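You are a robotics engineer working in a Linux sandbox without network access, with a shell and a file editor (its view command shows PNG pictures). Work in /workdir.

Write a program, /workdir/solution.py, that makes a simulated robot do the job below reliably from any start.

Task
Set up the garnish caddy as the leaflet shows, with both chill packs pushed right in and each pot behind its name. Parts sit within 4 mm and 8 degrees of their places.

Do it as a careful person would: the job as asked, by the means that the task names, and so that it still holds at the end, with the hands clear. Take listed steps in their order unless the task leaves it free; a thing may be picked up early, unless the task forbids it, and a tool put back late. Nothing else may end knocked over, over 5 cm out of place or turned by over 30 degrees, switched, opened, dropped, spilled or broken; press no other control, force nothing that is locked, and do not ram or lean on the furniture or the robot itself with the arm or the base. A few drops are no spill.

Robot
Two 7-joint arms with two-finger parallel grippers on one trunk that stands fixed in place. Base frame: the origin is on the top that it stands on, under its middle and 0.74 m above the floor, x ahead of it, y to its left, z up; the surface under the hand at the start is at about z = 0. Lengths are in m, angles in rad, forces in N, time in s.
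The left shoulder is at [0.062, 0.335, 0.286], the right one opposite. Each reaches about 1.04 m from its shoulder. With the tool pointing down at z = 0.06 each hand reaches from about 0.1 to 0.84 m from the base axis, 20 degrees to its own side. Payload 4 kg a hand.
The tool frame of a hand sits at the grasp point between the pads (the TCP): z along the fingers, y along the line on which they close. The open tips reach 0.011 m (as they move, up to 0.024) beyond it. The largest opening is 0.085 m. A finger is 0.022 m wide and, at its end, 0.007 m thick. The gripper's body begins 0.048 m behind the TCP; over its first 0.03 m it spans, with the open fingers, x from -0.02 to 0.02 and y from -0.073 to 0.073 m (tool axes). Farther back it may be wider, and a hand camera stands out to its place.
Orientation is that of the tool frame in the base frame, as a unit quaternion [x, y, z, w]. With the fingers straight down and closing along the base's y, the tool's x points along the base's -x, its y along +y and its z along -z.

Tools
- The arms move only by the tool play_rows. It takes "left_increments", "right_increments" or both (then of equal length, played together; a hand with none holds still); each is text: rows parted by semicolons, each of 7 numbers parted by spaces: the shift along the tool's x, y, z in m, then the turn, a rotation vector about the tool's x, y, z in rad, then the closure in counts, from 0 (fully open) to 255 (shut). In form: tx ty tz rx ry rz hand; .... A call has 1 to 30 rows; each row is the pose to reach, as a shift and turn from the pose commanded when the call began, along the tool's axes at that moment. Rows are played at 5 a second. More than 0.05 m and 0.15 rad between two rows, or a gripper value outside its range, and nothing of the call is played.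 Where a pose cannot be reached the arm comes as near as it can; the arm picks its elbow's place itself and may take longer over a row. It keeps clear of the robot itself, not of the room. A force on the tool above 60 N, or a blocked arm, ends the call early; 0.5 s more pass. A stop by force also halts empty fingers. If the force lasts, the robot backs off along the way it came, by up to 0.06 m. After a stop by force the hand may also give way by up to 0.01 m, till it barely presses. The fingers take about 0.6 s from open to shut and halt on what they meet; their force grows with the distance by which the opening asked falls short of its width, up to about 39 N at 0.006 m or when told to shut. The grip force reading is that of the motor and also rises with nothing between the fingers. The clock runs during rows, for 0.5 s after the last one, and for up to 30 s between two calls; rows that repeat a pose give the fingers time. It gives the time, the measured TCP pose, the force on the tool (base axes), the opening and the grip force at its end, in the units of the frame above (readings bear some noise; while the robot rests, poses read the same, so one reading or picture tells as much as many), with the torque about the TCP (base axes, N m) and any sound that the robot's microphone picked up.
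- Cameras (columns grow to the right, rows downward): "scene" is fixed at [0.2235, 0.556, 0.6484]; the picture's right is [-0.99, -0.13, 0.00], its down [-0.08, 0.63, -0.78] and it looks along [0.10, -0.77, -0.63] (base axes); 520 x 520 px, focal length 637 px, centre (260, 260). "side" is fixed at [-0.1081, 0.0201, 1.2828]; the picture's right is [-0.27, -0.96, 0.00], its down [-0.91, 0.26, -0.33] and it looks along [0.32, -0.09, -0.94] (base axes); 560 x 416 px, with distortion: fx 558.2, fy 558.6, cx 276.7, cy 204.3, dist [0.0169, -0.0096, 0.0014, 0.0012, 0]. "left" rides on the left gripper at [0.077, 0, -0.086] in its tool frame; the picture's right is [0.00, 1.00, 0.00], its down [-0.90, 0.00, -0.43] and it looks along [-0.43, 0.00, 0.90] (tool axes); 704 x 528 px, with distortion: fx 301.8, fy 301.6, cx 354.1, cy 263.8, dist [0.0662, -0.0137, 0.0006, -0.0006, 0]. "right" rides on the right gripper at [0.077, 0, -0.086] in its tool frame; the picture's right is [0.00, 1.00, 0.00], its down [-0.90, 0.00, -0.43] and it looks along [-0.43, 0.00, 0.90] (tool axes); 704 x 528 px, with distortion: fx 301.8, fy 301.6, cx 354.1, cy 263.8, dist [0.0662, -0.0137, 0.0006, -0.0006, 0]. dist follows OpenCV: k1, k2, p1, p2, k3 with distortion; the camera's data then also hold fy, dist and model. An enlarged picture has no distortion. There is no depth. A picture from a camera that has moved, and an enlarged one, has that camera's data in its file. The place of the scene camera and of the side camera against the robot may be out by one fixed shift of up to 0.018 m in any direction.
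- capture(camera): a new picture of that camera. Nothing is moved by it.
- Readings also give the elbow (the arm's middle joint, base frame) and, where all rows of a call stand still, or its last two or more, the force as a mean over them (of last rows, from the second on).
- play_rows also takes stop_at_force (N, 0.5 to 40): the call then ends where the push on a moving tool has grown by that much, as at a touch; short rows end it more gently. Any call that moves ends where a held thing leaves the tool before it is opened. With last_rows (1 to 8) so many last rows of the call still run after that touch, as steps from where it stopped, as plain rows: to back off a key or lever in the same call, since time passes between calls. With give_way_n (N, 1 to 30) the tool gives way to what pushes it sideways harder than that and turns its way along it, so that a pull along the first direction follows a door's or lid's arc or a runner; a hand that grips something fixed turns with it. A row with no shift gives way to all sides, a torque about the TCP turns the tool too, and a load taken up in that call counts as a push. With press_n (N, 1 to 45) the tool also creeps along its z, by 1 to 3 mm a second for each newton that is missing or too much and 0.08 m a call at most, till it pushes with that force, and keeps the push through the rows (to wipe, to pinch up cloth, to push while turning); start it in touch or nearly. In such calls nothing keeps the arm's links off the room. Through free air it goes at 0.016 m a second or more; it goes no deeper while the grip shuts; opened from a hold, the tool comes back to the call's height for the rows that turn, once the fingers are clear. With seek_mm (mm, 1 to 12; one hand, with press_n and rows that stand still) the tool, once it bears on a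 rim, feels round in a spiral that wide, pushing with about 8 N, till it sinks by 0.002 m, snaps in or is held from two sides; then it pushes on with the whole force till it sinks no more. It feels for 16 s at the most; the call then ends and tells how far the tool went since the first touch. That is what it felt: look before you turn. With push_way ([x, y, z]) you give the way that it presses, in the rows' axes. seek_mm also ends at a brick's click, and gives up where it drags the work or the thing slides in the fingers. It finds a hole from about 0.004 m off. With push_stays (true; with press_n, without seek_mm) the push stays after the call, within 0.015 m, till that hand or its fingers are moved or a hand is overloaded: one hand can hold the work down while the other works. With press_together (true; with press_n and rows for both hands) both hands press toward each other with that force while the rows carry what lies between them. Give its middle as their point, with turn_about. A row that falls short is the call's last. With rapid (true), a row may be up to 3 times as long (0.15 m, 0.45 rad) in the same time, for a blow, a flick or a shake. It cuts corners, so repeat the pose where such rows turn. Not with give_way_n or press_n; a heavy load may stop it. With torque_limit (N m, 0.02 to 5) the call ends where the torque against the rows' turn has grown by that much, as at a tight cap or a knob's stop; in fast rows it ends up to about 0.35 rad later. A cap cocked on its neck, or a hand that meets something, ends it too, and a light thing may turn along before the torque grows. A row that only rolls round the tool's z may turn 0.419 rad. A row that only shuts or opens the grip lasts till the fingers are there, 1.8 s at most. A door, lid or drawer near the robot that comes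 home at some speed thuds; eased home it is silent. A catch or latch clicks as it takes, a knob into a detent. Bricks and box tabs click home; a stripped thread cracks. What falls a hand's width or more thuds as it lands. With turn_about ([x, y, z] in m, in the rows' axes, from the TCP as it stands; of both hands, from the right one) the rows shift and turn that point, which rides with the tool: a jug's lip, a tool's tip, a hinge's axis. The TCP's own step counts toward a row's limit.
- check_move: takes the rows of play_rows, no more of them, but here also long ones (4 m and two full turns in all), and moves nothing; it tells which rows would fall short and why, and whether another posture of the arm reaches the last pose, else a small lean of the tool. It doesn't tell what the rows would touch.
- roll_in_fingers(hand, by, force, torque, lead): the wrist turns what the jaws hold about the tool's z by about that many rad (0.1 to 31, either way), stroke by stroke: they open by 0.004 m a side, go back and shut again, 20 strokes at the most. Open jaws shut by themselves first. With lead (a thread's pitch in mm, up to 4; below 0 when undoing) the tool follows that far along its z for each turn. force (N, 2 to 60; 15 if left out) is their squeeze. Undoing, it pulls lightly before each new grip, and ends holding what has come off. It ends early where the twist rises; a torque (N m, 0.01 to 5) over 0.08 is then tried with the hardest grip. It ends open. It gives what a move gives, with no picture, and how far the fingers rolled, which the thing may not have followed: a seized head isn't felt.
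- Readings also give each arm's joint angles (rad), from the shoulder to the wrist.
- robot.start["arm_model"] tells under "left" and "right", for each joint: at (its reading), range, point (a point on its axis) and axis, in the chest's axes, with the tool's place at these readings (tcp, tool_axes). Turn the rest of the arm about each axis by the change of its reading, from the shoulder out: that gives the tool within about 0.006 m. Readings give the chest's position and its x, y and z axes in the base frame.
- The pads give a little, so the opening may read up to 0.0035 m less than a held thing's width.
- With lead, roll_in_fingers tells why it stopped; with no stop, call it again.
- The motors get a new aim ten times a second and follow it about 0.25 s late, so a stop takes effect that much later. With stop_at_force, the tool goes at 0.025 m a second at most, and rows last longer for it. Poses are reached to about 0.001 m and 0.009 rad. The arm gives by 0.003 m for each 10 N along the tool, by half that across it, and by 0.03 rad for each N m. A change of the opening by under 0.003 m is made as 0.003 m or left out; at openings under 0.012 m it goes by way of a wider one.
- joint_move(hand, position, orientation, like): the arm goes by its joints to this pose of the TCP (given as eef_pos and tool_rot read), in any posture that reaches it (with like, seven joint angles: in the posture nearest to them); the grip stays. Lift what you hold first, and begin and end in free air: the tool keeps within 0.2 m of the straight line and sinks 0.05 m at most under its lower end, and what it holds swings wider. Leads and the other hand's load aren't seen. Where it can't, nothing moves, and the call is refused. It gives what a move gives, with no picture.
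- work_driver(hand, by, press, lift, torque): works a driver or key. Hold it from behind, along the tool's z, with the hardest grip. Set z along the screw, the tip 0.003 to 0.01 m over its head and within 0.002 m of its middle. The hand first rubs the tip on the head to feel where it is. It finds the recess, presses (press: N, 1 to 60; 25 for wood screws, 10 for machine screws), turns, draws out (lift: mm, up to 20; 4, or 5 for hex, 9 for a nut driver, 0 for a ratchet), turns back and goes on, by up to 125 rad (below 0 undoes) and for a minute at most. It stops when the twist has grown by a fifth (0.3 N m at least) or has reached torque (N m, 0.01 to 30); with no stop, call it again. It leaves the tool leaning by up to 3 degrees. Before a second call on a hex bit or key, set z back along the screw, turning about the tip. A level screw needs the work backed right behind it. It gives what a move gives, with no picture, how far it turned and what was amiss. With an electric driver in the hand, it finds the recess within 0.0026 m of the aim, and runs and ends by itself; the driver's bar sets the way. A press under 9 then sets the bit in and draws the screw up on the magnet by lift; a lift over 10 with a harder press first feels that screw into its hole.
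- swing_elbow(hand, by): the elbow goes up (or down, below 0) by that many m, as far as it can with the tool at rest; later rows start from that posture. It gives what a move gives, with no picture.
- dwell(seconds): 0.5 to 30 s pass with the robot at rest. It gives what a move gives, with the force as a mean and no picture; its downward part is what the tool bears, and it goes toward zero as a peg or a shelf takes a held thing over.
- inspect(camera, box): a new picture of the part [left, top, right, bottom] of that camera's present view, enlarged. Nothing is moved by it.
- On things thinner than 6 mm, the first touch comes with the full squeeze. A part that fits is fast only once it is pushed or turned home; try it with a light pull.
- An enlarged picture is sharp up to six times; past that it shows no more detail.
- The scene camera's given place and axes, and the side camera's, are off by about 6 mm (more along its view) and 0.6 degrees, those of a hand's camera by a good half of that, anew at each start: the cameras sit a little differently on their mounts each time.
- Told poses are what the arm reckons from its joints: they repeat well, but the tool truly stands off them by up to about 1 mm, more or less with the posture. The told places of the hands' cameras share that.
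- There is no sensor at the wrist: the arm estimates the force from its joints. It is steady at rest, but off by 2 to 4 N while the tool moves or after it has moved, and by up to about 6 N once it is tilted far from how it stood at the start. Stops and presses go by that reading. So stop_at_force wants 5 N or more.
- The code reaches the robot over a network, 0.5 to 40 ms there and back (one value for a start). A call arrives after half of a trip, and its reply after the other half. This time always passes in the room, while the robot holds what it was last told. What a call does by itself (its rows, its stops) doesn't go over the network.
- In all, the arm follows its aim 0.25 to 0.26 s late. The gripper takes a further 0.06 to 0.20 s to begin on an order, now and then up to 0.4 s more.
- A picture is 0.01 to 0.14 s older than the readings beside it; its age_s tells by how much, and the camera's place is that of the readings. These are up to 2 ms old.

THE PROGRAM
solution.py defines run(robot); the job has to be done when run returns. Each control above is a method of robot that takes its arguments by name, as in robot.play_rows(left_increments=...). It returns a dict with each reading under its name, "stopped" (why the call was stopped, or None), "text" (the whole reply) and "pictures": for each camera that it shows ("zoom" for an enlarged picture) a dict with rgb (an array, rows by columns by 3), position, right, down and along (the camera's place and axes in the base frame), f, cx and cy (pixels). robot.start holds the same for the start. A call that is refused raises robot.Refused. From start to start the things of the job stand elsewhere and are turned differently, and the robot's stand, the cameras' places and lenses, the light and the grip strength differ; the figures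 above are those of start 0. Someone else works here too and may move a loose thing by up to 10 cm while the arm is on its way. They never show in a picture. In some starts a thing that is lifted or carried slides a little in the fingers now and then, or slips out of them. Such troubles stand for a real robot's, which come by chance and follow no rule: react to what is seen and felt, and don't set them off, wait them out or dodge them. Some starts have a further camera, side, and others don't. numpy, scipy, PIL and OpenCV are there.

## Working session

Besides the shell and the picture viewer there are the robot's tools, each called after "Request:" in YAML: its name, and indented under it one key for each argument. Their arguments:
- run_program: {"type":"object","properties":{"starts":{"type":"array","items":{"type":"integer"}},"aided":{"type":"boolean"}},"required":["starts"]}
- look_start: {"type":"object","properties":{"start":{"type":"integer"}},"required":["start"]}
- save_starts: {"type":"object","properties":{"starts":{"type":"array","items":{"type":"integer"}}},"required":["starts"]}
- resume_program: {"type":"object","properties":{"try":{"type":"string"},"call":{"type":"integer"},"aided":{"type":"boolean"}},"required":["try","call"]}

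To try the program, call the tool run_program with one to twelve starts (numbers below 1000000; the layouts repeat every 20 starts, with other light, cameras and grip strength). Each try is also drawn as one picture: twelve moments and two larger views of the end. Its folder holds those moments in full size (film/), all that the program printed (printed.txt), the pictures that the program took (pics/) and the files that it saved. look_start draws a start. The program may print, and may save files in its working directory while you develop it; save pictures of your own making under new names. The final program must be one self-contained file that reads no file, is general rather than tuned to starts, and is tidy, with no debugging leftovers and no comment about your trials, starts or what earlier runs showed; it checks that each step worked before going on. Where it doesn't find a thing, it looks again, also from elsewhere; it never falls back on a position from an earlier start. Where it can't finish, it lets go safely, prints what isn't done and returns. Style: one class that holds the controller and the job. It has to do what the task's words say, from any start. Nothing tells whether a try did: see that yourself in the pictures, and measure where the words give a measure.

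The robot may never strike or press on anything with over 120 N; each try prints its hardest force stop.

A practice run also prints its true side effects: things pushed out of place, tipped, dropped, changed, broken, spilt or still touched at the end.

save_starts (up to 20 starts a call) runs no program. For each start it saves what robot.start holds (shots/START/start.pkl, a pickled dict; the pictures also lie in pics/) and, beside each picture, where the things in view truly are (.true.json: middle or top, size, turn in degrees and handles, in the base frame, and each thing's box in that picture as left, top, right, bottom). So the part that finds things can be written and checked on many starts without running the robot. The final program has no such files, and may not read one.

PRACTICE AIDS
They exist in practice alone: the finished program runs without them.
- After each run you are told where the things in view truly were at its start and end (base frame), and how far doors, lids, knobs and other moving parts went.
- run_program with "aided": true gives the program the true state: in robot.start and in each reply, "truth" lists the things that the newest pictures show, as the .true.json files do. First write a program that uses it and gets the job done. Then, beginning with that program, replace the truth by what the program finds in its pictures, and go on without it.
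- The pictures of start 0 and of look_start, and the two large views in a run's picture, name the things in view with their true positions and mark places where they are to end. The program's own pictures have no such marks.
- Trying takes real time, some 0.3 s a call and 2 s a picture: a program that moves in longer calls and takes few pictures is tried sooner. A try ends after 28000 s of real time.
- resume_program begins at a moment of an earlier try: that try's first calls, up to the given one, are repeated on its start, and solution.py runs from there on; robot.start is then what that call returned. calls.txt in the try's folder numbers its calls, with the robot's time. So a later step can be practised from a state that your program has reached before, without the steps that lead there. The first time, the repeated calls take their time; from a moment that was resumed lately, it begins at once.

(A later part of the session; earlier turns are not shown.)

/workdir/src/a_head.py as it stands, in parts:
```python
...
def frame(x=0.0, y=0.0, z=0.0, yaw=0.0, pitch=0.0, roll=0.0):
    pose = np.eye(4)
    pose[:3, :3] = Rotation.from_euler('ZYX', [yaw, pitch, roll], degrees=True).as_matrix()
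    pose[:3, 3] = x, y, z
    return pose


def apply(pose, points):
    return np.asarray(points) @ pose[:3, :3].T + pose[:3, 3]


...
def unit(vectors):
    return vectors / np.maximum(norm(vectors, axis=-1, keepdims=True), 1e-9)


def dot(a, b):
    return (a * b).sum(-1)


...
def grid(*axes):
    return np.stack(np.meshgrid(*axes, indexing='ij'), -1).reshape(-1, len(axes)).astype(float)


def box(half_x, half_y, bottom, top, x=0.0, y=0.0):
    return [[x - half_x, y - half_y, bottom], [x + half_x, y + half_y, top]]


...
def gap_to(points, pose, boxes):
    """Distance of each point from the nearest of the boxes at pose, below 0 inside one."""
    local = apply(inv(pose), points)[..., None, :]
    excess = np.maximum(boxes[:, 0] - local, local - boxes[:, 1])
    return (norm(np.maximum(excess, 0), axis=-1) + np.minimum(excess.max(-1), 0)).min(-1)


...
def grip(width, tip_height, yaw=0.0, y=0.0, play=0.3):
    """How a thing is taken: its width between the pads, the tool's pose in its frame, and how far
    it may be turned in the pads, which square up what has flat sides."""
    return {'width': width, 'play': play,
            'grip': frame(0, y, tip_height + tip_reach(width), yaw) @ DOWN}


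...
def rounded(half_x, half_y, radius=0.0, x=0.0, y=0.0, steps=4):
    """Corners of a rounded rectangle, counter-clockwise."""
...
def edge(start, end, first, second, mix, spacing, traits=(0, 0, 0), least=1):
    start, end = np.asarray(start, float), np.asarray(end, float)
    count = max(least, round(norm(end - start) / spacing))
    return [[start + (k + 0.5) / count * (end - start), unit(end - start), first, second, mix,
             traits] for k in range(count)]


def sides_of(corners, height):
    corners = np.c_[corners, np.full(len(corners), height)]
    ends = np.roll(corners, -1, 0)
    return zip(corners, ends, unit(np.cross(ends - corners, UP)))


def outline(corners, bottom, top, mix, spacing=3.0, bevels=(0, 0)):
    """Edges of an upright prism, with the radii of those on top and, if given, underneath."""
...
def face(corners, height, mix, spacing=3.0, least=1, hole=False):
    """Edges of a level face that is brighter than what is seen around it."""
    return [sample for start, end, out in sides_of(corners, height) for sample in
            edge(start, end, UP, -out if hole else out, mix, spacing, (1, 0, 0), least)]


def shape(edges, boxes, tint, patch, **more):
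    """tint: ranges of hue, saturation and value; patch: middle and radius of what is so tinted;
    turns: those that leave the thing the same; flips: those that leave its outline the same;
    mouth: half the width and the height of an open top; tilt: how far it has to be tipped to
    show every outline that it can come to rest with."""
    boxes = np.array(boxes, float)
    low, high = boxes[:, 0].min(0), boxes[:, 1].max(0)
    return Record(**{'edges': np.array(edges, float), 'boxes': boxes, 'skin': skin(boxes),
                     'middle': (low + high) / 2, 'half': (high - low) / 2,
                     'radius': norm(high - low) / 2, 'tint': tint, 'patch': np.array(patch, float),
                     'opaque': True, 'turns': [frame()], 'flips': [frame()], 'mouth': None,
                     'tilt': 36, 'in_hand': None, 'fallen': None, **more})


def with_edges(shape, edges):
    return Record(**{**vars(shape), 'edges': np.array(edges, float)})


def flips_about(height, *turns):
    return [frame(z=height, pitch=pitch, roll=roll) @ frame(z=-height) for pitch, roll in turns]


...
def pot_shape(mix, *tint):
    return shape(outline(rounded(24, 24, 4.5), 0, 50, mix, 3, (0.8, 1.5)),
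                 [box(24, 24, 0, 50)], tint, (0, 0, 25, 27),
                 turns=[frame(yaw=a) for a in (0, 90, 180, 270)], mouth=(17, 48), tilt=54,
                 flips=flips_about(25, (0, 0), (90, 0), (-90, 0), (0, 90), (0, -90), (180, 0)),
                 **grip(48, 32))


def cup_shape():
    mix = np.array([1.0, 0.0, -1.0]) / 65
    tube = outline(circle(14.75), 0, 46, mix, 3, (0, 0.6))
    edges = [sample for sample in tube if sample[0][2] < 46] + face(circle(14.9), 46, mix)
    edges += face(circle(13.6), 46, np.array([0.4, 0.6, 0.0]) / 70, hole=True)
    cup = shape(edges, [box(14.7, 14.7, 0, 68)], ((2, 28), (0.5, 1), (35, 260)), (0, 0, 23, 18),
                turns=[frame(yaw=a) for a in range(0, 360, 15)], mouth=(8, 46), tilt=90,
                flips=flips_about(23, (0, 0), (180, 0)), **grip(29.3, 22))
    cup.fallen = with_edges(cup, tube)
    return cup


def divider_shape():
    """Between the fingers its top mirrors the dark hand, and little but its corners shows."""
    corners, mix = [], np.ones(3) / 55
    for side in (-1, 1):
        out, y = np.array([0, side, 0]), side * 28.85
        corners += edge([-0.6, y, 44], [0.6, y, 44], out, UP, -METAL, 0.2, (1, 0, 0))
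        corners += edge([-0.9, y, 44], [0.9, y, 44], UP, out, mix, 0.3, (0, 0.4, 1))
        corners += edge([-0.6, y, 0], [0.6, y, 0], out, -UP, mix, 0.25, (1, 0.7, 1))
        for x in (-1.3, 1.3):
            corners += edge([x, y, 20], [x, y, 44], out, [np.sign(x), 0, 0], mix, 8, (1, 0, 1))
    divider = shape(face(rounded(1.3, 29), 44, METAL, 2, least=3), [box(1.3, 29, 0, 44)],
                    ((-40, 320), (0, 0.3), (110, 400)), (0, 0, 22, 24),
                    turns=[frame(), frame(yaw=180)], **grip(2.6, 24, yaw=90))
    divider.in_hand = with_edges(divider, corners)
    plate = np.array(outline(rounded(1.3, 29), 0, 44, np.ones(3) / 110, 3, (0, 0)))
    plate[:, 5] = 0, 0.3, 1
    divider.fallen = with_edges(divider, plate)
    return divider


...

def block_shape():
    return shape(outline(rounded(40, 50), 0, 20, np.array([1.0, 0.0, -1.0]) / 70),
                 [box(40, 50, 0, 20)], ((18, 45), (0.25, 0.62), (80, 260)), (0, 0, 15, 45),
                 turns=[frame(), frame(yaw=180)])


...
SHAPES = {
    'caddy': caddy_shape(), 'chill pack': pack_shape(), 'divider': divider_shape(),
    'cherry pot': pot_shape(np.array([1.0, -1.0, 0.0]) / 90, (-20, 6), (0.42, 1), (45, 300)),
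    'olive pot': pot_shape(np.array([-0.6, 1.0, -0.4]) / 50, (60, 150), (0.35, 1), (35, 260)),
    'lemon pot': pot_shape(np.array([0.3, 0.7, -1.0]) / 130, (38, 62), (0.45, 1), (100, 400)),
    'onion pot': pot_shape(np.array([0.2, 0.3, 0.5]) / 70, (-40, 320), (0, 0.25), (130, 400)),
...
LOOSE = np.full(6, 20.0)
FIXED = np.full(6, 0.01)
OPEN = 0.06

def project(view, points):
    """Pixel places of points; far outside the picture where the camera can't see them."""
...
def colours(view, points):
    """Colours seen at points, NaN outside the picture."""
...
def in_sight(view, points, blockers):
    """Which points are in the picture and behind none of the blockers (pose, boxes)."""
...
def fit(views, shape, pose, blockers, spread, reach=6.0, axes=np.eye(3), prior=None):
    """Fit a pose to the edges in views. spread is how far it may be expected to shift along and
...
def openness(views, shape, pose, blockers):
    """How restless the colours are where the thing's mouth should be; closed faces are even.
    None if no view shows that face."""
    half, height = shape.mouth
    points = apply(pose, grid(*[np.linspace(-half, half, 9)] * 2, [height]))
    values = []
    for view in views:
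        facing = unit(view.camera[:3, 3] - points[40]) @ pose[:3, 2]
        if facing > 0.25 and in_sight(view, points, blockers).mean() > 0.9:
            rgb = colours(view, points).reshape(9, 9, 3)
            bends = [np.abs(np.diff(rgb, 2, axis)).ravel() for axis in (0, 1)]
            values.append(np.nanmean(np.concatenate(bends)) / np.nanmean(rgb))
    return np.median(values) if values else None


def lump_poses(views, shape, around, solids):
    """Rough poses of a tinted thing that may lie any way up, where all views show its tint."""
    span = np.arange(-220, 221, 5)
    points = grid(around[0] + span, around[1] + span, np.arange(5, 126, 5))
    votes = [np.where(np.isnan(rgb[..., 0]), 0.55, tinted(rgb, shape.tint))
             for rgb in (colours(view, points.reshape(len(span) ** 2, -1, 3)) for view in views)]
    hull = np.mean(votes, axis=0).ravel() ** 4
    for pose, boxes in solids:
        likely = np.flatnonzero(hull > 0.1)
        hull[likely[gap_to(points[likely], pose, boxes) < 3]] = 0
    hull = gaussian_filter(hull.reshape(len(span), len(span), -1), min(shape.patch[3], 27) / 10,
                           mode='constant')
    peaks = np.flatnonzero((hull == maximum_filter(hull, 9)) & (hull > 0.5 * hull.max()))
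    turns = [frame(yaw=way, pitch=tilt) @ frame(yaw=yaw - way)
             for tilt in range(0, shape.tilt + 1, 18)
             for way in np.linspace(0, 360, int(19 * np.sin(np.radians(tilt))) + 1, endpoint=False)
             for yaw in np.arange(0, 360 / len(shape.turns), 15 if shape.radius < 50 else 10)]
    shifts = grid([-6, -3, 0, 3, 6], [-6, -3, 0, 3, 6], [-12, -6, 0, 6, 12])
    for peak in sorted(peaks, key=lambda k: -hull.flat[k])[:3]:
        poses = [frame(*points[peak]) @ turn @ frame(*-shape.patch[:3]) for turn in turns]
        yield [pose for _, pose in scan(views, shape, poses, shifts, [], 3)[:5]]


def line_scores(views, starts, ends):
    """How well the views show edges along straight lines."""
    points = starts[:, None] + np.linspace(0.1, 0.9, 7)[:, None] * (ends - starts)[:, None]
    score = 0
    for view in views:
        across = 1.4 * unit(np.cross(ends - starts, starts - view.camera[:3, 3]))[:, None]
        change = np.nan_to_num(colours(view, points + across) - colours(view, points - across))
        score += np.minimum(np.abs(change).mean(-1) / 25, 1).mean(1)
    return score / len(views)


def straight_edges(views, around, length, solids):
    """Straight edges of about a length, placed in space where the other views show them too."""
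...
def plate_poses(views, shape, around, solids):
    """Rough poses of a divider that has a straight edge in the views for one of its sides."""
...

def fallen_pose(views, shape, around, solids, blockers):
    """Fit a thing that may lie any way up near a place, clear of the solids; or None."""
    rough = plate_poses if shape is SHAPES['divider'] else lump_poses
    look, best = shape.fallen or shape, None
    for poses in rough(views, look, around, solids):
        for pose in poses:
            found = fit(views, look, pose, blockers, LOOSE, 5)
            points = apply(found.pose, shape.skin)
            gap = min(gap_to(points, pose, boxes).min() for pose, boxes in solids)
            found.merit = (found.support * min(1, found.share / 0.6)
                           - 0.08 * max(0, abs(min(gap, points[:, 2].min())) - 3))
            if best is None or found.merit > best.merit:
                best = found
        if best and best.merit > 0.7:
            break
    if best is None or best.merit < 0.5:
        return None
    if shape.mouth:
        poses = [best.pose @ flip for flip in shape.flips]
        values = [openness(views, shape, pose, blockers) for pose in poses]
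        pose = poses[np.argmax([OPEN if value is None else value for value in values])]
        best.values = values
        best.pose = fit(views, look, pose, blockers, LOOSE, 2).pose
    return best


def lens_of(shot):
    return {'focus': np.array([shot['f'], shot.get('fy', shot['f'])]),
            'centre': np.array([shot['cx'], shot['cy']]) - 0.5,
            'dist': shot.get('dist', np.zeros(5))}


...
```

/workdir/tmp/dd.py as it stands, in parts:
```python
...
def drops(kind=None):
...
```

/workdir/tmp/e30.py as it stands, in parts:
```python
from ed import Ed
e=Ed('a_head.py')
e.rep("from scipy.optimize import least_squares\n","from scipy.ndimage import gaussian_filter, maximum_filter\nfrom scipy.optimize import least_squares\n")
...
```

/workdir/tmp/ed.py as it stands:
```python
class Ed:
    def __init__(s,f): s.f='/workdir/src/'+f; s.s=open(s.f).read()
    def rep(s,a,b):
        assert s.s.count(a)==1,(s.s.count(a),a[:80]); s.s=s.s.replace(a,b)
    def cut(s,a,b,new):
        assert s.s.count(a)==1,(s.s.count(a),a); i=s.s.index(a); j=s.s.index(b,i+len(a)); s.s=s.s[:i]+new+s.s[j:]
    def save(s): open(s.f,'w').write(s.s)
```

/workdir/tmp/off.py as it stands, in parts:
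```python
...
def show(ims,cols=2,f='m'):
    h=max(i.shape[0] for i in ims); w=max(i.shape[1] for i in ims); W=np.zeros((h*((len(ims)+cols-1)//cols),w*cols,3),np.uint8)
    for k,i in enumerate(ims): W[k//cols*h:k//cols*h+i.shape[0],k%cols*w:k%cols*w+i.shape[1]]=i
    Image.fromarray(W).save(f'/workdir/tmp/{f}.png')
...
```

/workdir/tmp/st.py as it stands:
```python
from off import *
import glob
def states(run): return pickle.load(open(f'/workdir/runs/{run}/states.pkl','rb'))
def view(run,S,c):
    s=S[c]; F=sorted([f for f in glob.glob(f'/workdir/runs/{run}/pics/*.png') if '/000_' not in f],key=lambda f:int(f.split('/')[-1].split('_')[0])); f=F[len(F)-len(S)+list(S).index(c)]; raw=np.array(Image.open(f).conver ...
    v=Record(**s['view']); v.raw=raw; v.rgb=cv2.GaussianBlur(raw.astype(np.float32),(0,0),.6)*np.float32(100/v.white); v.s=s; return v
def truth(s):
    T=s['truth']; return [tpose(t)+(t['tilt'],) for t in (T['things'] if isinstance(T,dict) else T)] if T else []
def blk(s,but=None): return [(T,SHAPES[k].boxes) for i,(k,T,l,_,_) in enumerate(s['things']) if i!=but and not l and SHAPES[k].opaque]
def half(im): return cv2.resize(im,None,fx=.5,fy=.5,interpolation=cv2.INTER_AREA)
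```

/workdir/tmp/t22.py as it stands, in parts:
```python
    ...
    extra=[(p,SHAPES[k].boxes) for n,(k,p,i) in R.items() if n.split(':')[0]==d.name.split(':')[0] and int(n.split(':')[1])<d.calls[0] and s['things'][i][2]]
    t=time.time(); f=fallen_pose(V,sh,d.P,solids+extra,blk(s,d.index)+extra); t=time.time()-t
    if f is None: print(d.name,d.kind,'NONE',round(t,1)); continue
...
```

View /workdir/tmp/m_divider.png

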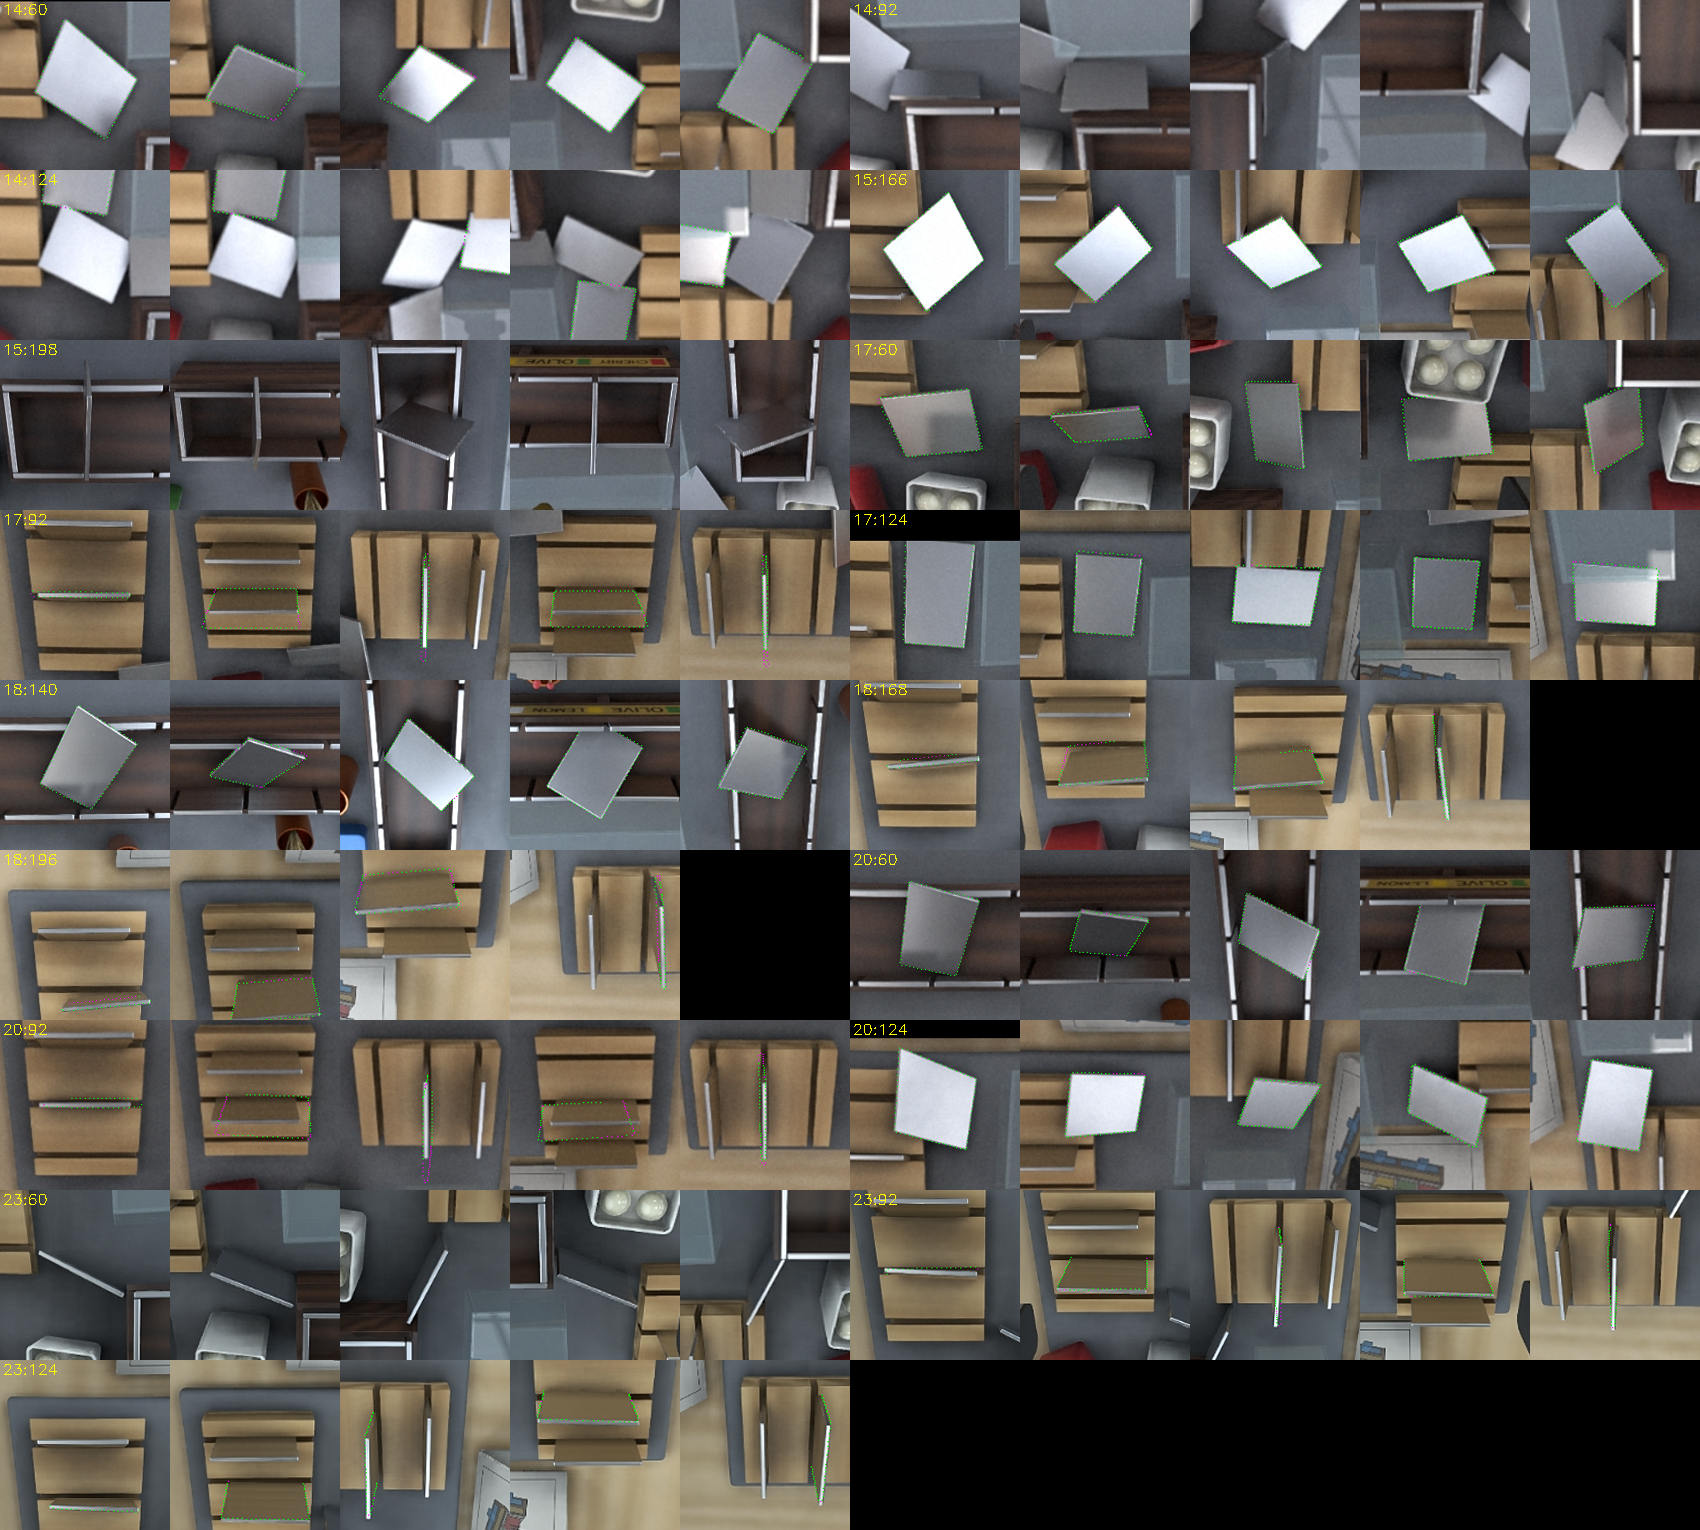

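```bash
cd /workdir/tmp && cat > e31.py <<'E'
from ed import Ed
e=Ed('a_head.py')
e.rep('''                 [box(40, 50, 0, 20)], ((18, 45)''','''                 [box(40, 50, 0, 5)] + ridges, ((18, 45)''')
e.rep('''def block_shape():
''','''def block_shape():
    ridges = [box(40, half, 5, 20, y=side * y) for side in (-1, 1)
              for half, y in ((15.4, 17.5), (6.45, 43.55))]
''')
e.rep('''    plate = np.array(outline(rounded(1.3, 29), 0, 44, np.ones(3) / 110, 3, (0, 0)))
    plate[:, 5] = 0, 0.3, 1
    divider.fallen = with_edges(divider, plate)
''','''    plate = []
    for start, end, out in sides_of(rounded(29, 22, y=22), 0):
        start, end, out = (vector[[2, 0, 1]] for vector in (start, end, out))
        for side in np.array([[-1.0, 0, 0], [1.0, 0, 0]]):
            ends = start + 1.3 * side, end + 1.3 * side
            plate += edge(*ends, out, side, mix / 2, 4, (0, 0.3, 1))
            plate += edge(*ends, out, side, mix / 2, 4, (1, 0, 1))
    divider.fallen = with_edges(divider, plate)
''')
e.rep('''        if facing > 0.25 and in_sight(view, points, blockers).mean() > 0.9:
            rgb = colours(view, points).reshape(9, 9, 3)
''','''        if facing > 0.17 and (seen := in_sight(view, points, blockers)).mean() > 0.5:
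            rgb = np.where(seen[:, None], colours(view, points), np.nan).reshape(9, 9, 3)
''')
e.rep("OPEN = 0.06","OPEN = 0.14")
e.rep('''        across = 1.4 * unit(np.cross(ends - starts, starts - view.camera[:3, 3]))[:, None]
        change = np.nan_to_num(colours(view, points + across) - colours(view, points - across))
        score += np.minimum(np.abs(change).mean(-1) / 25, 1).mean(1)
''','''        across = 2 * unit(np.cross(ends - starts, starts - view.camera[:3, 3]))[:, None]
        seen = np.log([colours(view, points + k * across).mean(-1) + 15 for k in (-1, 0, 1)])
        change = np.nan_to_num(np.abs(np.diff(seen, axis=0)).sum(0))
        score += np.minimum(change / 0.25, 1).mean(1)
''')
e.cut("def fallen_pose(","def lens_of",'''def fallen_pose(views, shape, around, solids, blockers, likely=()):
    """Fit a thing that may lie any way up near a place, resting on the solids; or None."""
    look, best = shape.fallen or shape, Record(merit=0)
    core = shape.middle + grid(*[np.linspace(-1, 1, 9)] * 3) * np.maximum(shape.half - 2, 0)
    core = core[gap_to(core, frame(), shape.boxes) < 0]

    def judge(pose):
        found = fit(views, look, pose, blockers, LOOSE, 5)
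        inner, outer = (np.min([gap_to(points, *solid) for solid in solids] + [points[:, 2]], 0)
                        for points in (apply(found.pose, core), apply(found.pose, shape.skin)))
        found.merit = (found.support * min(1, found.share / 0.6) - 4 * (inner < 0).mean()
                       - 0.08 * max(0, outer.min() - 3))
        return found

    rough = plate_poses if shape is SHAPES['divider'] else lump_poses
    for poses in rough(views, look, around, solids):
        best = max([best, *map(judge, [*poses, *likely])], key=lambda found: found.merit)
        if shape.mouth and best.merit > 0.3:
            flips = [judge(best.pose @ flip) for flip in shape.flips]
            values = [openness(views, shape, found.pose, blockers) for found in flips]
            best = flips[np.argmax([found.merit / 10 + (OPEN if value is None else value)
                                    for found, value in zip(flips, values)])]
            best.values = values + [f.merit for f in flips]
        if best.merit > 0.75:
            break
    return best if best.merit > 0.5 else None


''')
e.save()
E
python3 e31.py && python3 - <<'E'
s=open('t22.py').read()
s=s.replace("blk(s,d.index)+extra); t=","blk(s,d.index)+extra,lik); t=").replace("    t=time.time();","    lik=[s['things'][1][1]@frame(0,y,5,90) for y in (-35,0,35)] if d.kind=='divider' else []\n    t=time.time();")
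open('t22.py','w').write(s)
E
rm fallen.pkl; (timeout 550 python3 t22.py divider > o1.txt 2>&1 &) ; timeout 550 python3 t22.py pot 16:138 17:180 22:138 4:199 14:258 19:170; python3 t22.py cup;  python3 t22.py pack; python3 t22.py hood; sleep 45; cat o1.txt
```

```text
14:258 onion pot merit 0.86 sup 0.86 err [-0.6  0.4  2.1] tilt 30 true 25 t 5.0 [0.288, None, 0.029, 0.044, 0.086, None, 0.857, 0.742, 0.749, 0.499, 0.512, 0.865]
16:138 cherry pot merit 0.92 sup 0.92 err [-0.5  0.3 -0.5] tilt 89 true 90 t 3.3 [0.036, None, 0.064, 0.082, None, None, 0.214, 0.923, 0.927, 0.15, 0.124, 0.28]
17:180 olive pot merit 0.97 sup 0.97 err [-0.7 -0.4  0.6] tilt 91 true 90 t 4.2 [0.035, None, 0.045, 0.375, 0.082, None, 0.609, 0.53, 0.526, 0.972, 0.966, 0.591]
19:170 olive pot merit 0.77 sup 0.77 err [0.6 0.1 0.8] tilt 2 true 0 t 4.6 [0.523, 0.059, 0.041, 0.083, 0.053, None, 0.771, 0.57, 0.551, 0.456, 0.454, 0.775]
22:138 cherry pot NONE 3.6
4:199 lemon pot merit 0.88 sup 0.88 err [ 0.1 -0.2  0.2] tilt 90 true 90 t 4.2 [0.013, 0.026, 0.132, 0.051, 0.03, None, 0.396, 0.87, 0.883, 0.189, 0.182, 0.436]
14:287 pick cup merit 0.84 sup 0.84 err [0.3 0.2 0.8] tilt 0 true 0 t 1.7 [0.437, None, 0.839, -0.487]
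15:230 pick cup merit 0.78 sup 0.78 err [ 0.6 -0.2  0.5] tilt 47 true 47 t 1.9 [0.505, None, 0.781, 0.077]
16:283 pick cup merit 0.64 sup 0.70 err [-1.4  0.8 -0.4] tilt 91 true 90 t 1.9 [0.326, 0.034, 0.636, 0.328]
17:275 pick cup merit 0.86 sup 0.86 err [ 0.5 -0.6  1.4] tilt 0 true 0 t 1.9 [0.409, None, 0.857, -0.483]
18:228 pick cup merit 0.74 sup 0.74 err [-0.2  0.3  0.8] tilt 0 true 0 t 1.8 [0.391, None, 0.737, -0.608]
19:280 pick cup merit 0.76 sup 0.76 err [0.8 0.9 0.7] tilt 1 true 0 t 1.9 [0.379, None, 0.764, -0.565]
22:288 pick cup merit 0.88 sup 0.88 err [-0.6  0.6  1.4] tilt 0 true 0 t 1.7 [0.45, None, 0.879, -0.444]
23:269 pick cup merit 0.66 sup 0.68 err [ 0.6 -0.6  0.1] tilt 87 true 90 t 1.8 [0.351, 0.028, 0.659, 0.573]
4:267 pick cup merit 0.79 sup 0.79 err [ 0.3 -0.2  1.5] tilt 0 true 0 t 2.1 [0.337, None, 0.786, -0.537]
15:56 chill pack merit 0.97 sup 0.97 err [ 0.2 -0.2 -0.3] tilt 0 true 0 t 8.9 []
15:104 chill pack merit 0.98 sup 0.98 err [ 0.5  0.1 -0.4] tilt 0 true 0 t 9.4 []
18:58 chill pack merit 0.96 sup 0.96 err [-0.4 -0.2  0.3] tilt 1 true 0 t 8.7 []
18:106 chill pack merit 0.95 sup 0.95 err [-0.2 -0.1 -0.2] tilt 0 true 0 t 9.5 []
14:318 hood NONE 8.6
16:314 hood merit 0.95 sup 0.95 err [-1.6 -1.   0.7] tilt 1 true 0 t 5.0 []
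17:306 hood merit 0.97 sup 0.97 err [-0.5 -0.3  1.2] tilt 0 true 0 t 4.8 []
19:311 hood merit 0.97 sup 0.97 err [-0.2  1.4  1. ] tilt 0 true 0 t 4.9 []
22:320 hood merit 0.96 sup 0.96 err [-0.1 -0.1  1. ] tilt 0 true 0 t 5.8 []
23:300 hood NONE 10.8
4:298 hood merit 0.94 sup 0.94 err [ 0.2 -0.6  0.7] tilt 1 true 0 t 8.9 []
14:60 divider merit 0.95 sup 0.95 err [-0.2 -1.3 -0.1] tilt 91 true 90 t 13.6 []
14:92 divider NONE 15.4
14:124 divider merit 0.95 sup 0.95 err [55.7  3.1 -8.4] tilt 89 true 112 t 12.8 []
15:134 divider NONE 10.7
15:166 divider merit 0.95 sup 0.95 err [ 0.2 -1.   0.6] tilt 75 true 75 t 13.8 []
15:198 divider NONE 15.2
17:60 divider merit 0.91 sup 0.91 err [-0.4  0.6  0.7] tilt 53 true 56 t 13.4 []
17:92 divider merit 0.86 sup 0.95 err [ 0.2 -0.2 -0.3] tilt 3 true 0 t 14.2 []
17:124 divider merit 0.89 sup 0.89 err [-1.4 -0.7  2.3] tilt 90 true 90 t 11.7 []
18:140 divider merit 0.96 sup 0.96 err [ 0.1 -0.2  1.4] tilt 75 true 104 t 10.3 []
18:168 divider merit 0.90 sup 0.90 err [2.8 0.4 0.1] tilt 174 true 0 t 9.4 []
18:196 divider merit 0.66 sup 0.81 err [-0.7 -0.1 -1.6] tilt 3 true 3 t 11.3 []
20:60 divider merit 0.96 sup 0.96 err [ 0.1 -0.3  0.9] tilt 83 true 97 t 10.2 []
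20:92 divider merit 0.94 sup 0.94 err [ 0.3 -0.   0.1] tilt 179 true 0 t 12.0 []
```

```bash
cd /workdir/tmp && tail -4 o1.txt; cat > e32.py <<'E'
from ed import Ed
e=Ed('a_head.py')
e.rep("""mouth=(17, 48), tilt=54,
                 flips=flips_about(25, (0, 0), (90, 0), (-90, 0), (0, 90), (0, -90), (180, 0)),
""","""mouth=(17, 48),
""")
e.rep("""mouth=(8, 46), tilt=90,
                flips=flips_about(23, (0, 0), (180, 0)), **grip(29.3, 22))""","""mouth=(8, 46),
                **grip(29.3, 22))""")
e.cut("def flips_about","METAL =","")
e.rep("""turns: those that leave the thing the same; flips: those that leave its outline the same;
    mouth: half the width and the height of an open top; tilt: how far it has to be tipped to
    show every outline that it can come to rest with.\"\"\"""","""turns: those that leave the thing the same; mouth: half the width and the height of an open
    top; in_hand, fallen: the shape with other edges, for when it is held or lies any way up.\"\"\"""")
e.rep("""'flips': [frame()], 'mouth': None,
                     'tilt': 36, 'in_hand': None, 'fallen': None, **more})""","""'mouth': None, 'in_hand': None,
                     'fallen': None, **more})""")
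e.rep("range(0, shape.tilt + 1, 18)","range(0, 91 if shape.mouth else 37, 18)")
e.rep("OPEN = 0.14","OPEN = 0.11")
e.rep("""min(1, found.share / 0.6) - 4 * (inner < 0).mean()
                       - 0.08""","""min(1, found.share / 0.6) - np.clip(-inner, 0, 2).mean()
                       - 0.08""")
e.cut("        if shape.mouth and best.merit > 0.3:","def lens_of",'''        if best.merit > 0.75:
            break
    if best.merit < 0.5:
        return None
    poses = [best.pose]
    if shape.mouth:
        poses.append(best.pose @ frame(z=2 * shape.patch[2], pitch=180))
        best.values = [openness(views, shape, pose, blockers) for pose in poses]
        poses.sort(key=lambda pose: -openness(views, shape, pose, blockers))
    best.pose = poses[0]
    return best


''')
e.rep("""closed faces are even.
    None if no view shows that face.\"\"\"""","""closed faces are even.\"\"\"""")
e.rep("return np.median(values) if values else None","return np.median(values) if values else OPEN")
e.save()
E
python3 e32.py; cat > t23.py <<'E'
from dd import *
import a_head
ims=[]
for d in [d for d in drops('divider') if d.name in sys.argv[1:]]:
    V=[view(d.run,d.S,c) for c in d.calls]; s=d.s; sh=SHAPES[d.kind]
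    solids=[(T,SHAPES[k].boxes) for i,(k,T,l,_,_) in enumerate(s['things']) if i!=d.index and not l]+[(s['board'],SHAPES['board'].boxes)]
    print(d.name,d.centre)
    L=[]
    for ln in 58,44:
        E=straight_edges(V,d.P,ln,solids); L+=E
        print(ln,[(k,e.round().tolist(),line_scores(V,e[:1],e[1:]).round(2)) for k,e in enumerate(E) if norm(e.mean(0)-d.centre)<35][:5], line_scores(V,E[-1][:1],E[-1][1:]))
    P=sum(plate_poses(V,sh,d.P,solids),[])
    print([ (k,round(norm(apply(p,sh.middle)-d.centre))) for k,p in enumerate(P) if norm(apply(p,sh.middle)-d.centre)<35])
    im=V[1].raw.copy()
    for e in L: q=project(V[1],e).round().astype(int); cv2.line(im,tuple(q[0].tolist()),tuple(q[1].tolist()),(0,255,0))
    ims.append(im)
show(ims,2)
E
(timeout 550 python3 t22.py pot 16:138 17:180 22:138 4:199 14:258 16:251 > o1.txt 2>&1 &) ; python3 t23.py 14:92 15:198 23:60 15:134; cat o1.txt
```

```text
20:60 divider merit 0.96 sup 0.96 err [ 0.1 -0.3  0.9] tilt 83 true 97 t 10.2 []
20:92 divider merit 0.94 sup 0.94 err [ 0.3 -0.   0.1] tilt 179 true 0 t 12.0 []
20:124 divider merit 0.96 sup 0.96 err [ 0.4 -0.7 -0.2] tilt 84 true 94 t 12.5 []
23:60 divider merit 0.88 sup 0.88 err [-0.4 -0.8 -0.3] tilt 179 true 0 t 14.2 []
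14:92 [403.  49.  34.]
58 [] [0.92]
44 [(39, [[410.0, 79.0, 25.0], [391.0, 76.0, 58.0]], array([0.93], dtype=float32))] [0.93]
[]
15:134 [413. 175.  39.]
58 [(8, [[411.0, 202.0, 58.0], [410.0, 146.0, 60.0]], array([1.], dtype=float32)), (9, [[411.0, 202.0, 63.0], [410.0, 147.0, 60.0]], array([1.], dtype=float32)), (10, [[410.0, 205.0, 58.0], [410.0, 148.0, 58.0]], array([1.], dtype=float32)), (12, [[410.0, 204.0, 57.0], [410.0, 148.0, 58.0]], array([0.99], dtype=float32)), (17, [[411.0, 146.0, 58.0], [411.0, 203.0, 58.0]], array([0.98], dtype=float32))] [0.94]
44 [] [0.94]
[(22, 4), (23, 1)]
15:198 [366.   9.  73.]
58 [(3, [[380.0, 9.0, 110.0], [340.0, 10.0, 78.0]], array([0.99], dtype=float32)), (12, [[339.0, 12.0, 75.0], [379.0, 3.0, 110.0]], array([0.97], dtype=float32)), (18, [[379.0, 5.0, 112.0], [337.0, 13.0, 78.0]], array([0.96], dtype=float32)), (20, [[374.0, 9.0, 112.0], [335.0, 11.0, 70.0]], array([0.96], dtype=float32)), (25, [[337.0, 5.0, 78.0], [378.0, 10.0, 112.0]], array([0.94], dtype=float32))] [0.91]
44 [(3, [[378.0, 6.0, 102.0], [345.0, 8.0, 82.0]], array([1.], dtype=float32)), (12, [[340.0, 8.0, 80.0], [380.0, 9.0, 102.0]], array([0.99], dtype=float32)), (14, [[336.0, 7.0, 78.0], [370.0, 6.0, 98.0]], array([0.99], dtype=float32)), (17, [[381.0, 9.0, 105.0], [341.0, 10.0, 82.0]], array([0.98], dtype=float32)), (21, [[333.0, 7.0, 72.0], [362.0, 6.0, 98.0]], array([0.96], dtype=float32))] [0.93]
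[]
23:60 [399.  98.  34.]
58 [(0, [[410.0, 126.0, 50.0], [386.0, 73.0, 52.0]], array([1.], dtype=float32)), (1, [[388.0, 70.0, 50.0], [412.0, 122.0, 58.0]], array([1.], dtype=float32)), (2, [[408.0, 124.0, 52.0], [387.0, 73.0, 58.0]], array([1.], dtype=float32)), (3, [[386.0, 71.0, 50.0], [410.0, 124.0, 50.0]], array([1.], dtype=float32)), (4, [[389.0, 69.0, 52.0], [412.0, 121.0, 52.0]], array([1.], dtype=float32))] [0.92]
44 [(2, [[411.0, 122.0, 48.0], [391.0, 83.0, 52.0]], array([1.], dtype=float32)), (17, [[387.0, 72.0, 12.0], [385.0, 73.0, 52.0]], array([0.95], dtype=float32))] [0.91]
[(18, 2)]
14:258 onion pot merit 0.86 sup 0.86 err [-0.6  0.4  2.1] tilt 30 true 25 t 9.7 [0.288, 0.11]
16:138 cherry pot merit 0.93 sup 0.93 err [-0.4  0.5 -0.5] tilt 90 true 90 t 9.4 [0.064, 0.11]
16:251 onion pot merit 0.98 sup 0.98 err [-1.  -0.2 -0.4] tilt 56 true 56 t 10.7 [0.262, 0.11]
17:180 olive pot merit 0.97 sup 0.97 err [-0.7 -0.4  0.6] tilt 91 true 90 t 9.1 [0.375, 0.084]
22:138 cherry pot merit 0.91 sup 0.91 err [ 0.1  0.6 -0.2] tilt 90 true 90 t 5.5 [0.108, 0.347]
4:199 lemon pot merit 0.88 sup 0.88 err [ 0.2 -0.2  0.2] tilt 90 true 90 t 5.1 [0.133, 0.026]
23:92 divider merit 0.92 sup 0.92 err [ 2.5 -0.1 -0.5] tilt 175 true 0 t 16.4 []
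23:124 divider merit 0.67 sup 0.81 err [ 0.3  6.8 -1.6] tilt 174 true 0 t 25.5 []
```

View /workdir/tmp/m.png

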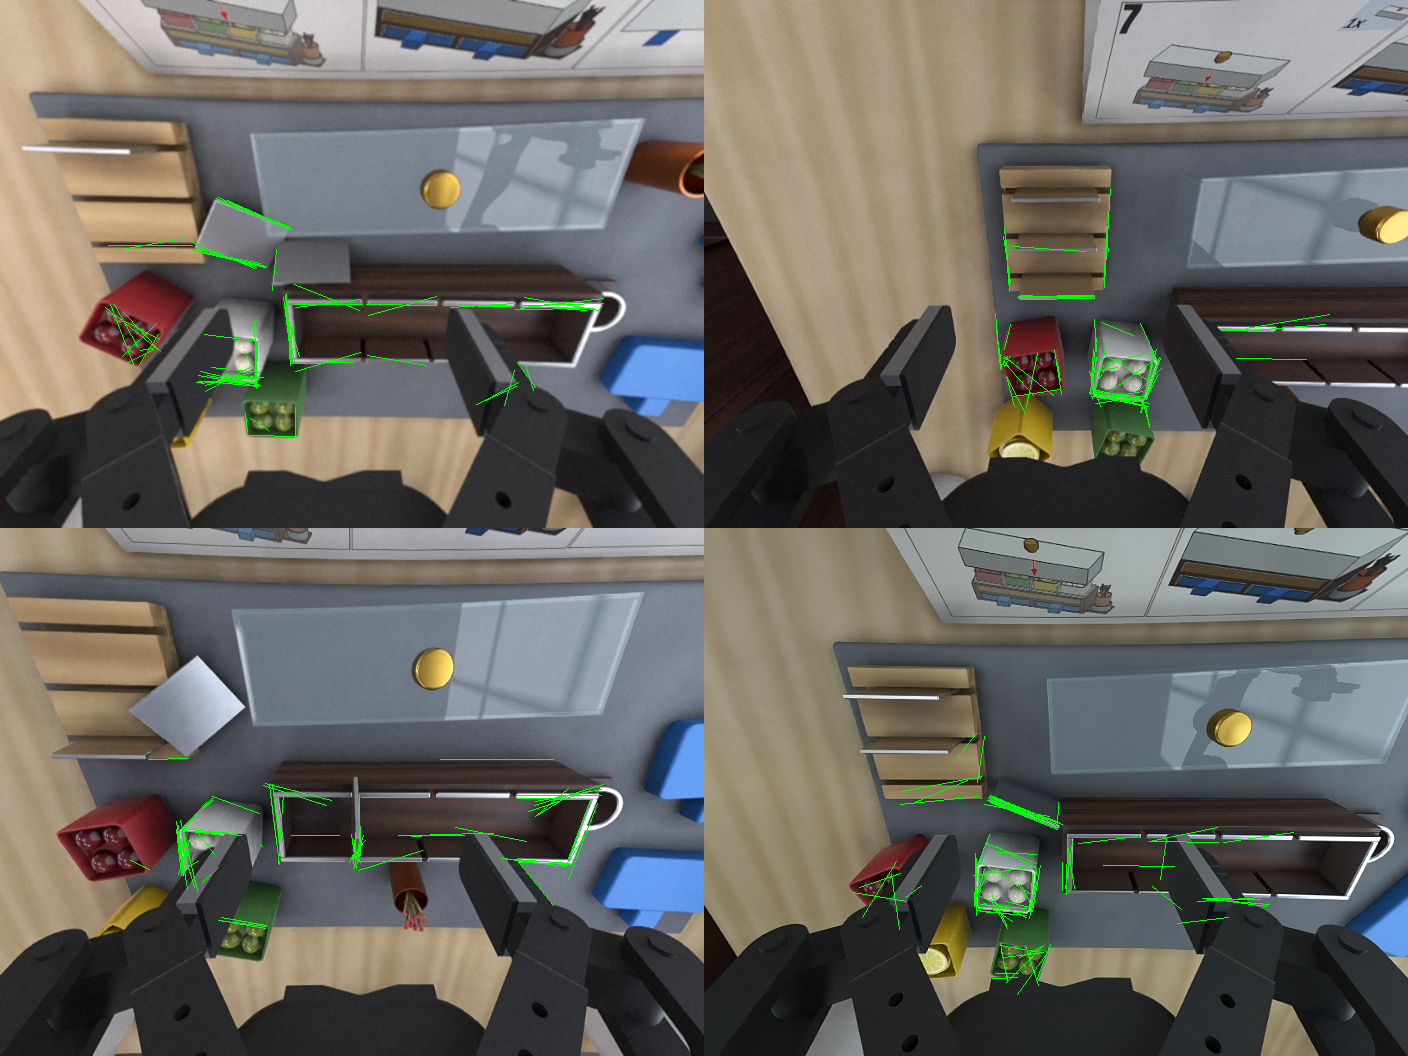

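```bash
cd /workdir/tmp && cat > e33.py <<'E'
from ed import Ed
e=Ed('a_head.py')
e.cut("def line_scores(","def fallen_pose",'''def doubled(directions):
    """Directions in a picture as unit vectors that are the same for both ways along a line."""
    angles = 2 * np.arctan2(directions[..., 1], directions[..., 0])
    return np.stack([np.cos(angles), np.sin(angles)], -1)


def line_view(view):
    """A view that holds, in place of colours, the directions of its straight edges; with the rays
    to the ends of the long ones."""
    grey = np.clip(18 * np.sqrt(view.rgb.mean(-1)), 0, 255).astype(np.uint8)
    lines = cv2.createLineSegmentDetector(quant=1.0).detect(grey)[0].reshape(-1, 2, 2)
    lengths = norm(lines[:, 0] - lines[:, 1], axis=1)
    canvas = np.zeros(view.rgb.shape, np.float32)
    for line in lines[[k for k in lengths.argsort() if lengths[k] > 9]]:
        cv2.line(canvas, *line.round().astype(int).tolist(),
                 (*doubled(line[1] - line[0]).tolist(), 1), 3)
    flat = (lines[lengths > 18].reshape(-1, 1, 2) - view.centre) / view.focus
    flat = cv2.undistortPoints(flat, np.eye(3), np.asarray(view.dist))[:, 0]
    rays = np.c_[flat, np.ones(len(flat))].reshape(-1, 2, 3) @ view.camera[:3, :3].T
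    return Record(**{**vars(view), 'rgb': cv2.GaussianBlur(canvas, (0, 0), 0.8), 'rays': rays})


def line_scores(line_views, starts, ends):
    """How well the views show edges along straight lines."""
    points = starts[:, None] + np.linspace(0.08, 0.92, 7)[:, None] * (ends - starts)[:, None]
    score = 0
    for view in line_views:
        way = doubled(project(view, ends) - project(view, starts))[:, None]
        seen = np.nan_to_num(colours(view, points))
        score += np.clip(8 * dot(seen[..., :2], way) - 7 * seen[..., 2], 0, 1).mean(1)
    return score / len(line_views)


def straight_edges(line_views, around, length, solids):
    """Straight edges of about a length, placed in space where the other views show them too."""
    heights, found = grid(*[np.arange(0, 120, 2.5)] * 2)[..., None], []
    for view in line_views:
        eye = view.camera[:3, 3]
        for rays in view.rays:
            ends = eye + rays * (heights - eye[2]) / np.minimum(rays[:, 2:], -1e-3)
            ends = ends[(np.abs(norm(ends[:, 0] - ends[:, 1], axis=1) - length + 2) < 4.5)
                        & (norm(ends.mean(1)[:, :2] - around[:2], axis=1) < 150)]
            if len(ends):
                scores = line_scores(line_views, ends[:, 0], ends[:, 1])
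                line = np.linspace(*ends[scores.argmax()], 5)
                gaps = np.min([gap_to(line, pose, boxes) for pose, boxes in solids], axis=0)
                found.append((scores.max() - 0.3 * (np.median(gaps) < 3), line[[0, -1]]))
    return [line for _, line in sorted(found, key=lambda item: -item[0])[:40]]


def plate_poses(views, shape, around, solids):
    """Rough poses of a divider that has a straight edge in the views for one of its sides."""
    views, results = [line_view(view) for view in views], []
    corners = np.array([[0, -29, 0], [0, 29, 0], [0, 29, 44], [0, -29, 44]])
    for length, side in (58, frame()), (44, frame(roll=90) @ frame(y=29, z=-22)):
        swings = np.array([frame(y=slide, pitch=swing) @ side
                           for slide in (-2.5, 0, 2.5) for swing in range(0, 360, 4)])
        outlines = np.array([apply(swing, corners) for swing in swings])
        for start, end in straight_edges(views, around, length, solids):
            x, y, z = unit(end - start)
            base = frame(*(start + end) / 2, np.degrees(np.arctan2(-x, y)), 0,
                         np.degrees(np.arcsin(z)))
            points = apply(base, outlines)
            scores = line_scores(views, points.reshape(-1, 3),
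                                 np.roll(points, 1, axis=1).reshape(-1, 3))
            scores = np.log(scores.reshape(-1, 4) + 0.1).sum(1) - 9 * (points[..., 2].min(1) < -3)
            results.append((scores.max(), base @ swings[scores.argmax()]))
    poses = [pose for _, pose in sorted(results, key=lambda result: -result[0])]
    return poses[:8], poses[8:24]


''')
e.rep('''    for poses in rough(views, look, around, solids):
        best = max([best, *map(judge, [*poses, *likely])], key=lambda found: found.merit)
''','''    for poses in rough(views, look, around, solids):
        best = max([best, *map(judge, [*poses, *likely])], key=lambda found: found.merit)
        likely = ()
''')
e.save()
E
python3 e33.py; sed -i 's/E=straight_edges(V,d.P,ln,solids)/LV=[line_view(v) for v in V]; E=straight_edges(LV,d.P,ln,solids)/; s/line_scores(V,/line_scores(LV,/g' t23.py; (timeout 550 python3 t22.py divider > o1.txt 2>&1 &) ;  python3 t23.py 14:92 15:198 23:60 15:134; sleep 100; cat o1.txt
```

```text
14:92 [403.  49.  34.]
58 [(8, [[397.0, 22.0, 55.0], [397.0, 76.0, 58.0]], array([0.73]))] [0.62]
44 [(10, [[396.0, 20.0, 58.0], [397.0, 57.0, 50.0]], array([0.76])), (22, [[410.0, 78.0, 22.0], [391.0, 77.0, 62.0]], array([0.7])), (38, [[390.0, 15.0, 60.0], [389.0, 61.0, 68.0]], array([0.95]))] [0.95]
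[(20, 22), (22, 23)]
15:134 [413. 175.  39.]
58 [(0, [[413.0, 147.0, 60.0], [412.0, 203.0, 60.0]], array([1.])), (1, [[410.0, 204.0, 60.0], [410.0, 148.0, 60.0]], array([1.])), (2, [[411.0, 202.0, 58.0], [411.0, 146.0, 58.0]], array([1.])), (3, [[411.0, 203.0, 62.0], [411.0, 146.0, 62.0]], array([1.])), (4, [[410.0, 204.0, 60.0], [410.0, 147.0, 60.0]], array([0.99]))] [0.65]
44 [(2, [[401.0, 208.0, 43.0], [401.0, 171.0, 50.0]], array([0.85])), (8, [[401.0, 177.0, 45.0], [401.0, 134.0, 40.0]], array([0.79])), (35, [[418.0, 201.0, 30.0], [418.0, 163.0, 30.0]], array([0.97]))] [0.66]
[(0, 7), (1, 1), (2, 13), (3, 4), (6, 3), (8, 3), (9, 4), (20, 27)]
15:198 [366.   9.  73.]
58 [(0, [[336.0, 7.0, 78.0], [380.0, 6.0, 108.0]], array([0.81])), (27, [[337.0, 5.0, 78.0], [378.0, 8.0, 110.0]], array([0.61]))] [0.57]
44 [(0, [[377.0, 9.0, 105.0], [346.0, 10.0, 82.0]], array([0.88])), (1, [[374.0, 10.0, 105.0], [340.0, 9.0, 80.0]], array([0.84])), (3, [[340.0, 7.0, 82.0], [379.0, 5.0, 108.0]], array([0.81])), (12, [[388.0, 5.0, 72.0], [388.0, -40.0, 72.0]], array([0.73])), (34, [[332.0, 7.0, 75.0], [364.0, 6.0, 95.0]], array([0.66]))] [0.95]
[]
23:60 [399.  98.  34.]
58 [(0, [[389.0, 73.0, 55.0], [412.0, 122.0, 55.0]], array([0.99])), (1, [[389.0, 73.0, 55.0], [412.0, 122.0, 55.0]], array([0.99])), (2, [[389.0, 72.0, 55.0], [413.0, 124.0, 55.0]], array([0.98])), (3, [[412.0, 126.0, 52.0], [386.0, 73.0, 55.0]], array([0.97])), (4, [[388.0, 70.0, 55.0], [412.0, 122.0, 55.0]], array([0.97]))] [0.96]
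44 [(1, [[410.0, 125.0, 55.0], [396.0, 90.0, 48.0]], array([0.86]))] [0.67]
[]
14:60 divider merit 0.95 sup 0.95 err [-0.2 -1.3 -0.1] tilt 91 true 90 t 10.8 []
14:92 divider merit 0.51 sup 0.71 err [ -78.8 -106.4   11.3] tilt 163 true 25 t 11.0 []
14:124 divider merit 0.99 sup 0.99 err [55.6  3.1 -8.8] tilt 89 true 112 t 9.7 []
15:134 divider merit 0.94 sup 0.94 err [ 0.7 -0.2 -0.3] tilt 173 true 6 t 6.6 []
15:166 divider merit 0.95 sup 0.95 err [ 0.2 -1.   0.6] tilt 75 true 75 t 10.0 []
15:198 divider merit 1.00 sup 1.00 err [ 71.4 116.  -43.6] tilt 75 true 32 t 10.0 []
17:60 divider merit 0.91 sup 0.91 err [-0.4  0.6  0.7] tilt 127 true 56 t 10.2 []
17:92 divider merit 0.95 sup 0.95 err [ 0.2 -0.2 -0.3] tilt 3 true 0 t 7.8 []
17:124 divider merit 0.89 sup 0.89 err [-1.4 -0.7  2.3] tilt 90 true 90 t 8.2 []
18:140 divider merit 0.96 sup 0.96 err [ 0.1 -0.2  1.4] tilt 75 true 104 t 8.7 []
18:168 divider merit 0.91 sup 0.91 err [2.8 0.4 0.1] tilt 174 true 0 t 7.4 []
18:196 divider merit 0.85 sup 0.91 err [-42.6 -13.   15.3] tilt 175 true 3 t 6.5 []
20:60 divider merit 0.96 sup 0.96 err [ 0.1 -0.3  0.9] tilt 83 true 97 t 9.2 []
20:92 divider merit 0.94 sup 0.94 err [ 0.3 -0.   0.1] tilt 179 true 0 t 9.0 []
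20:124 divider merit 0.96 sup 0.96 err [ 0.4 -0.7 -0.2] tilt 96 true 94 t 9.7 []
23:60 divider merit 0.81 sup 0.81 err [ -10.2 -150.5   54.1] tilt 178 true 0 t 8.9 []
23:92 divider merit 0.92 sup 0.92 err [ 2.5 -0.1 -0.5] tilt 175 true 0 t 9.5 []
```

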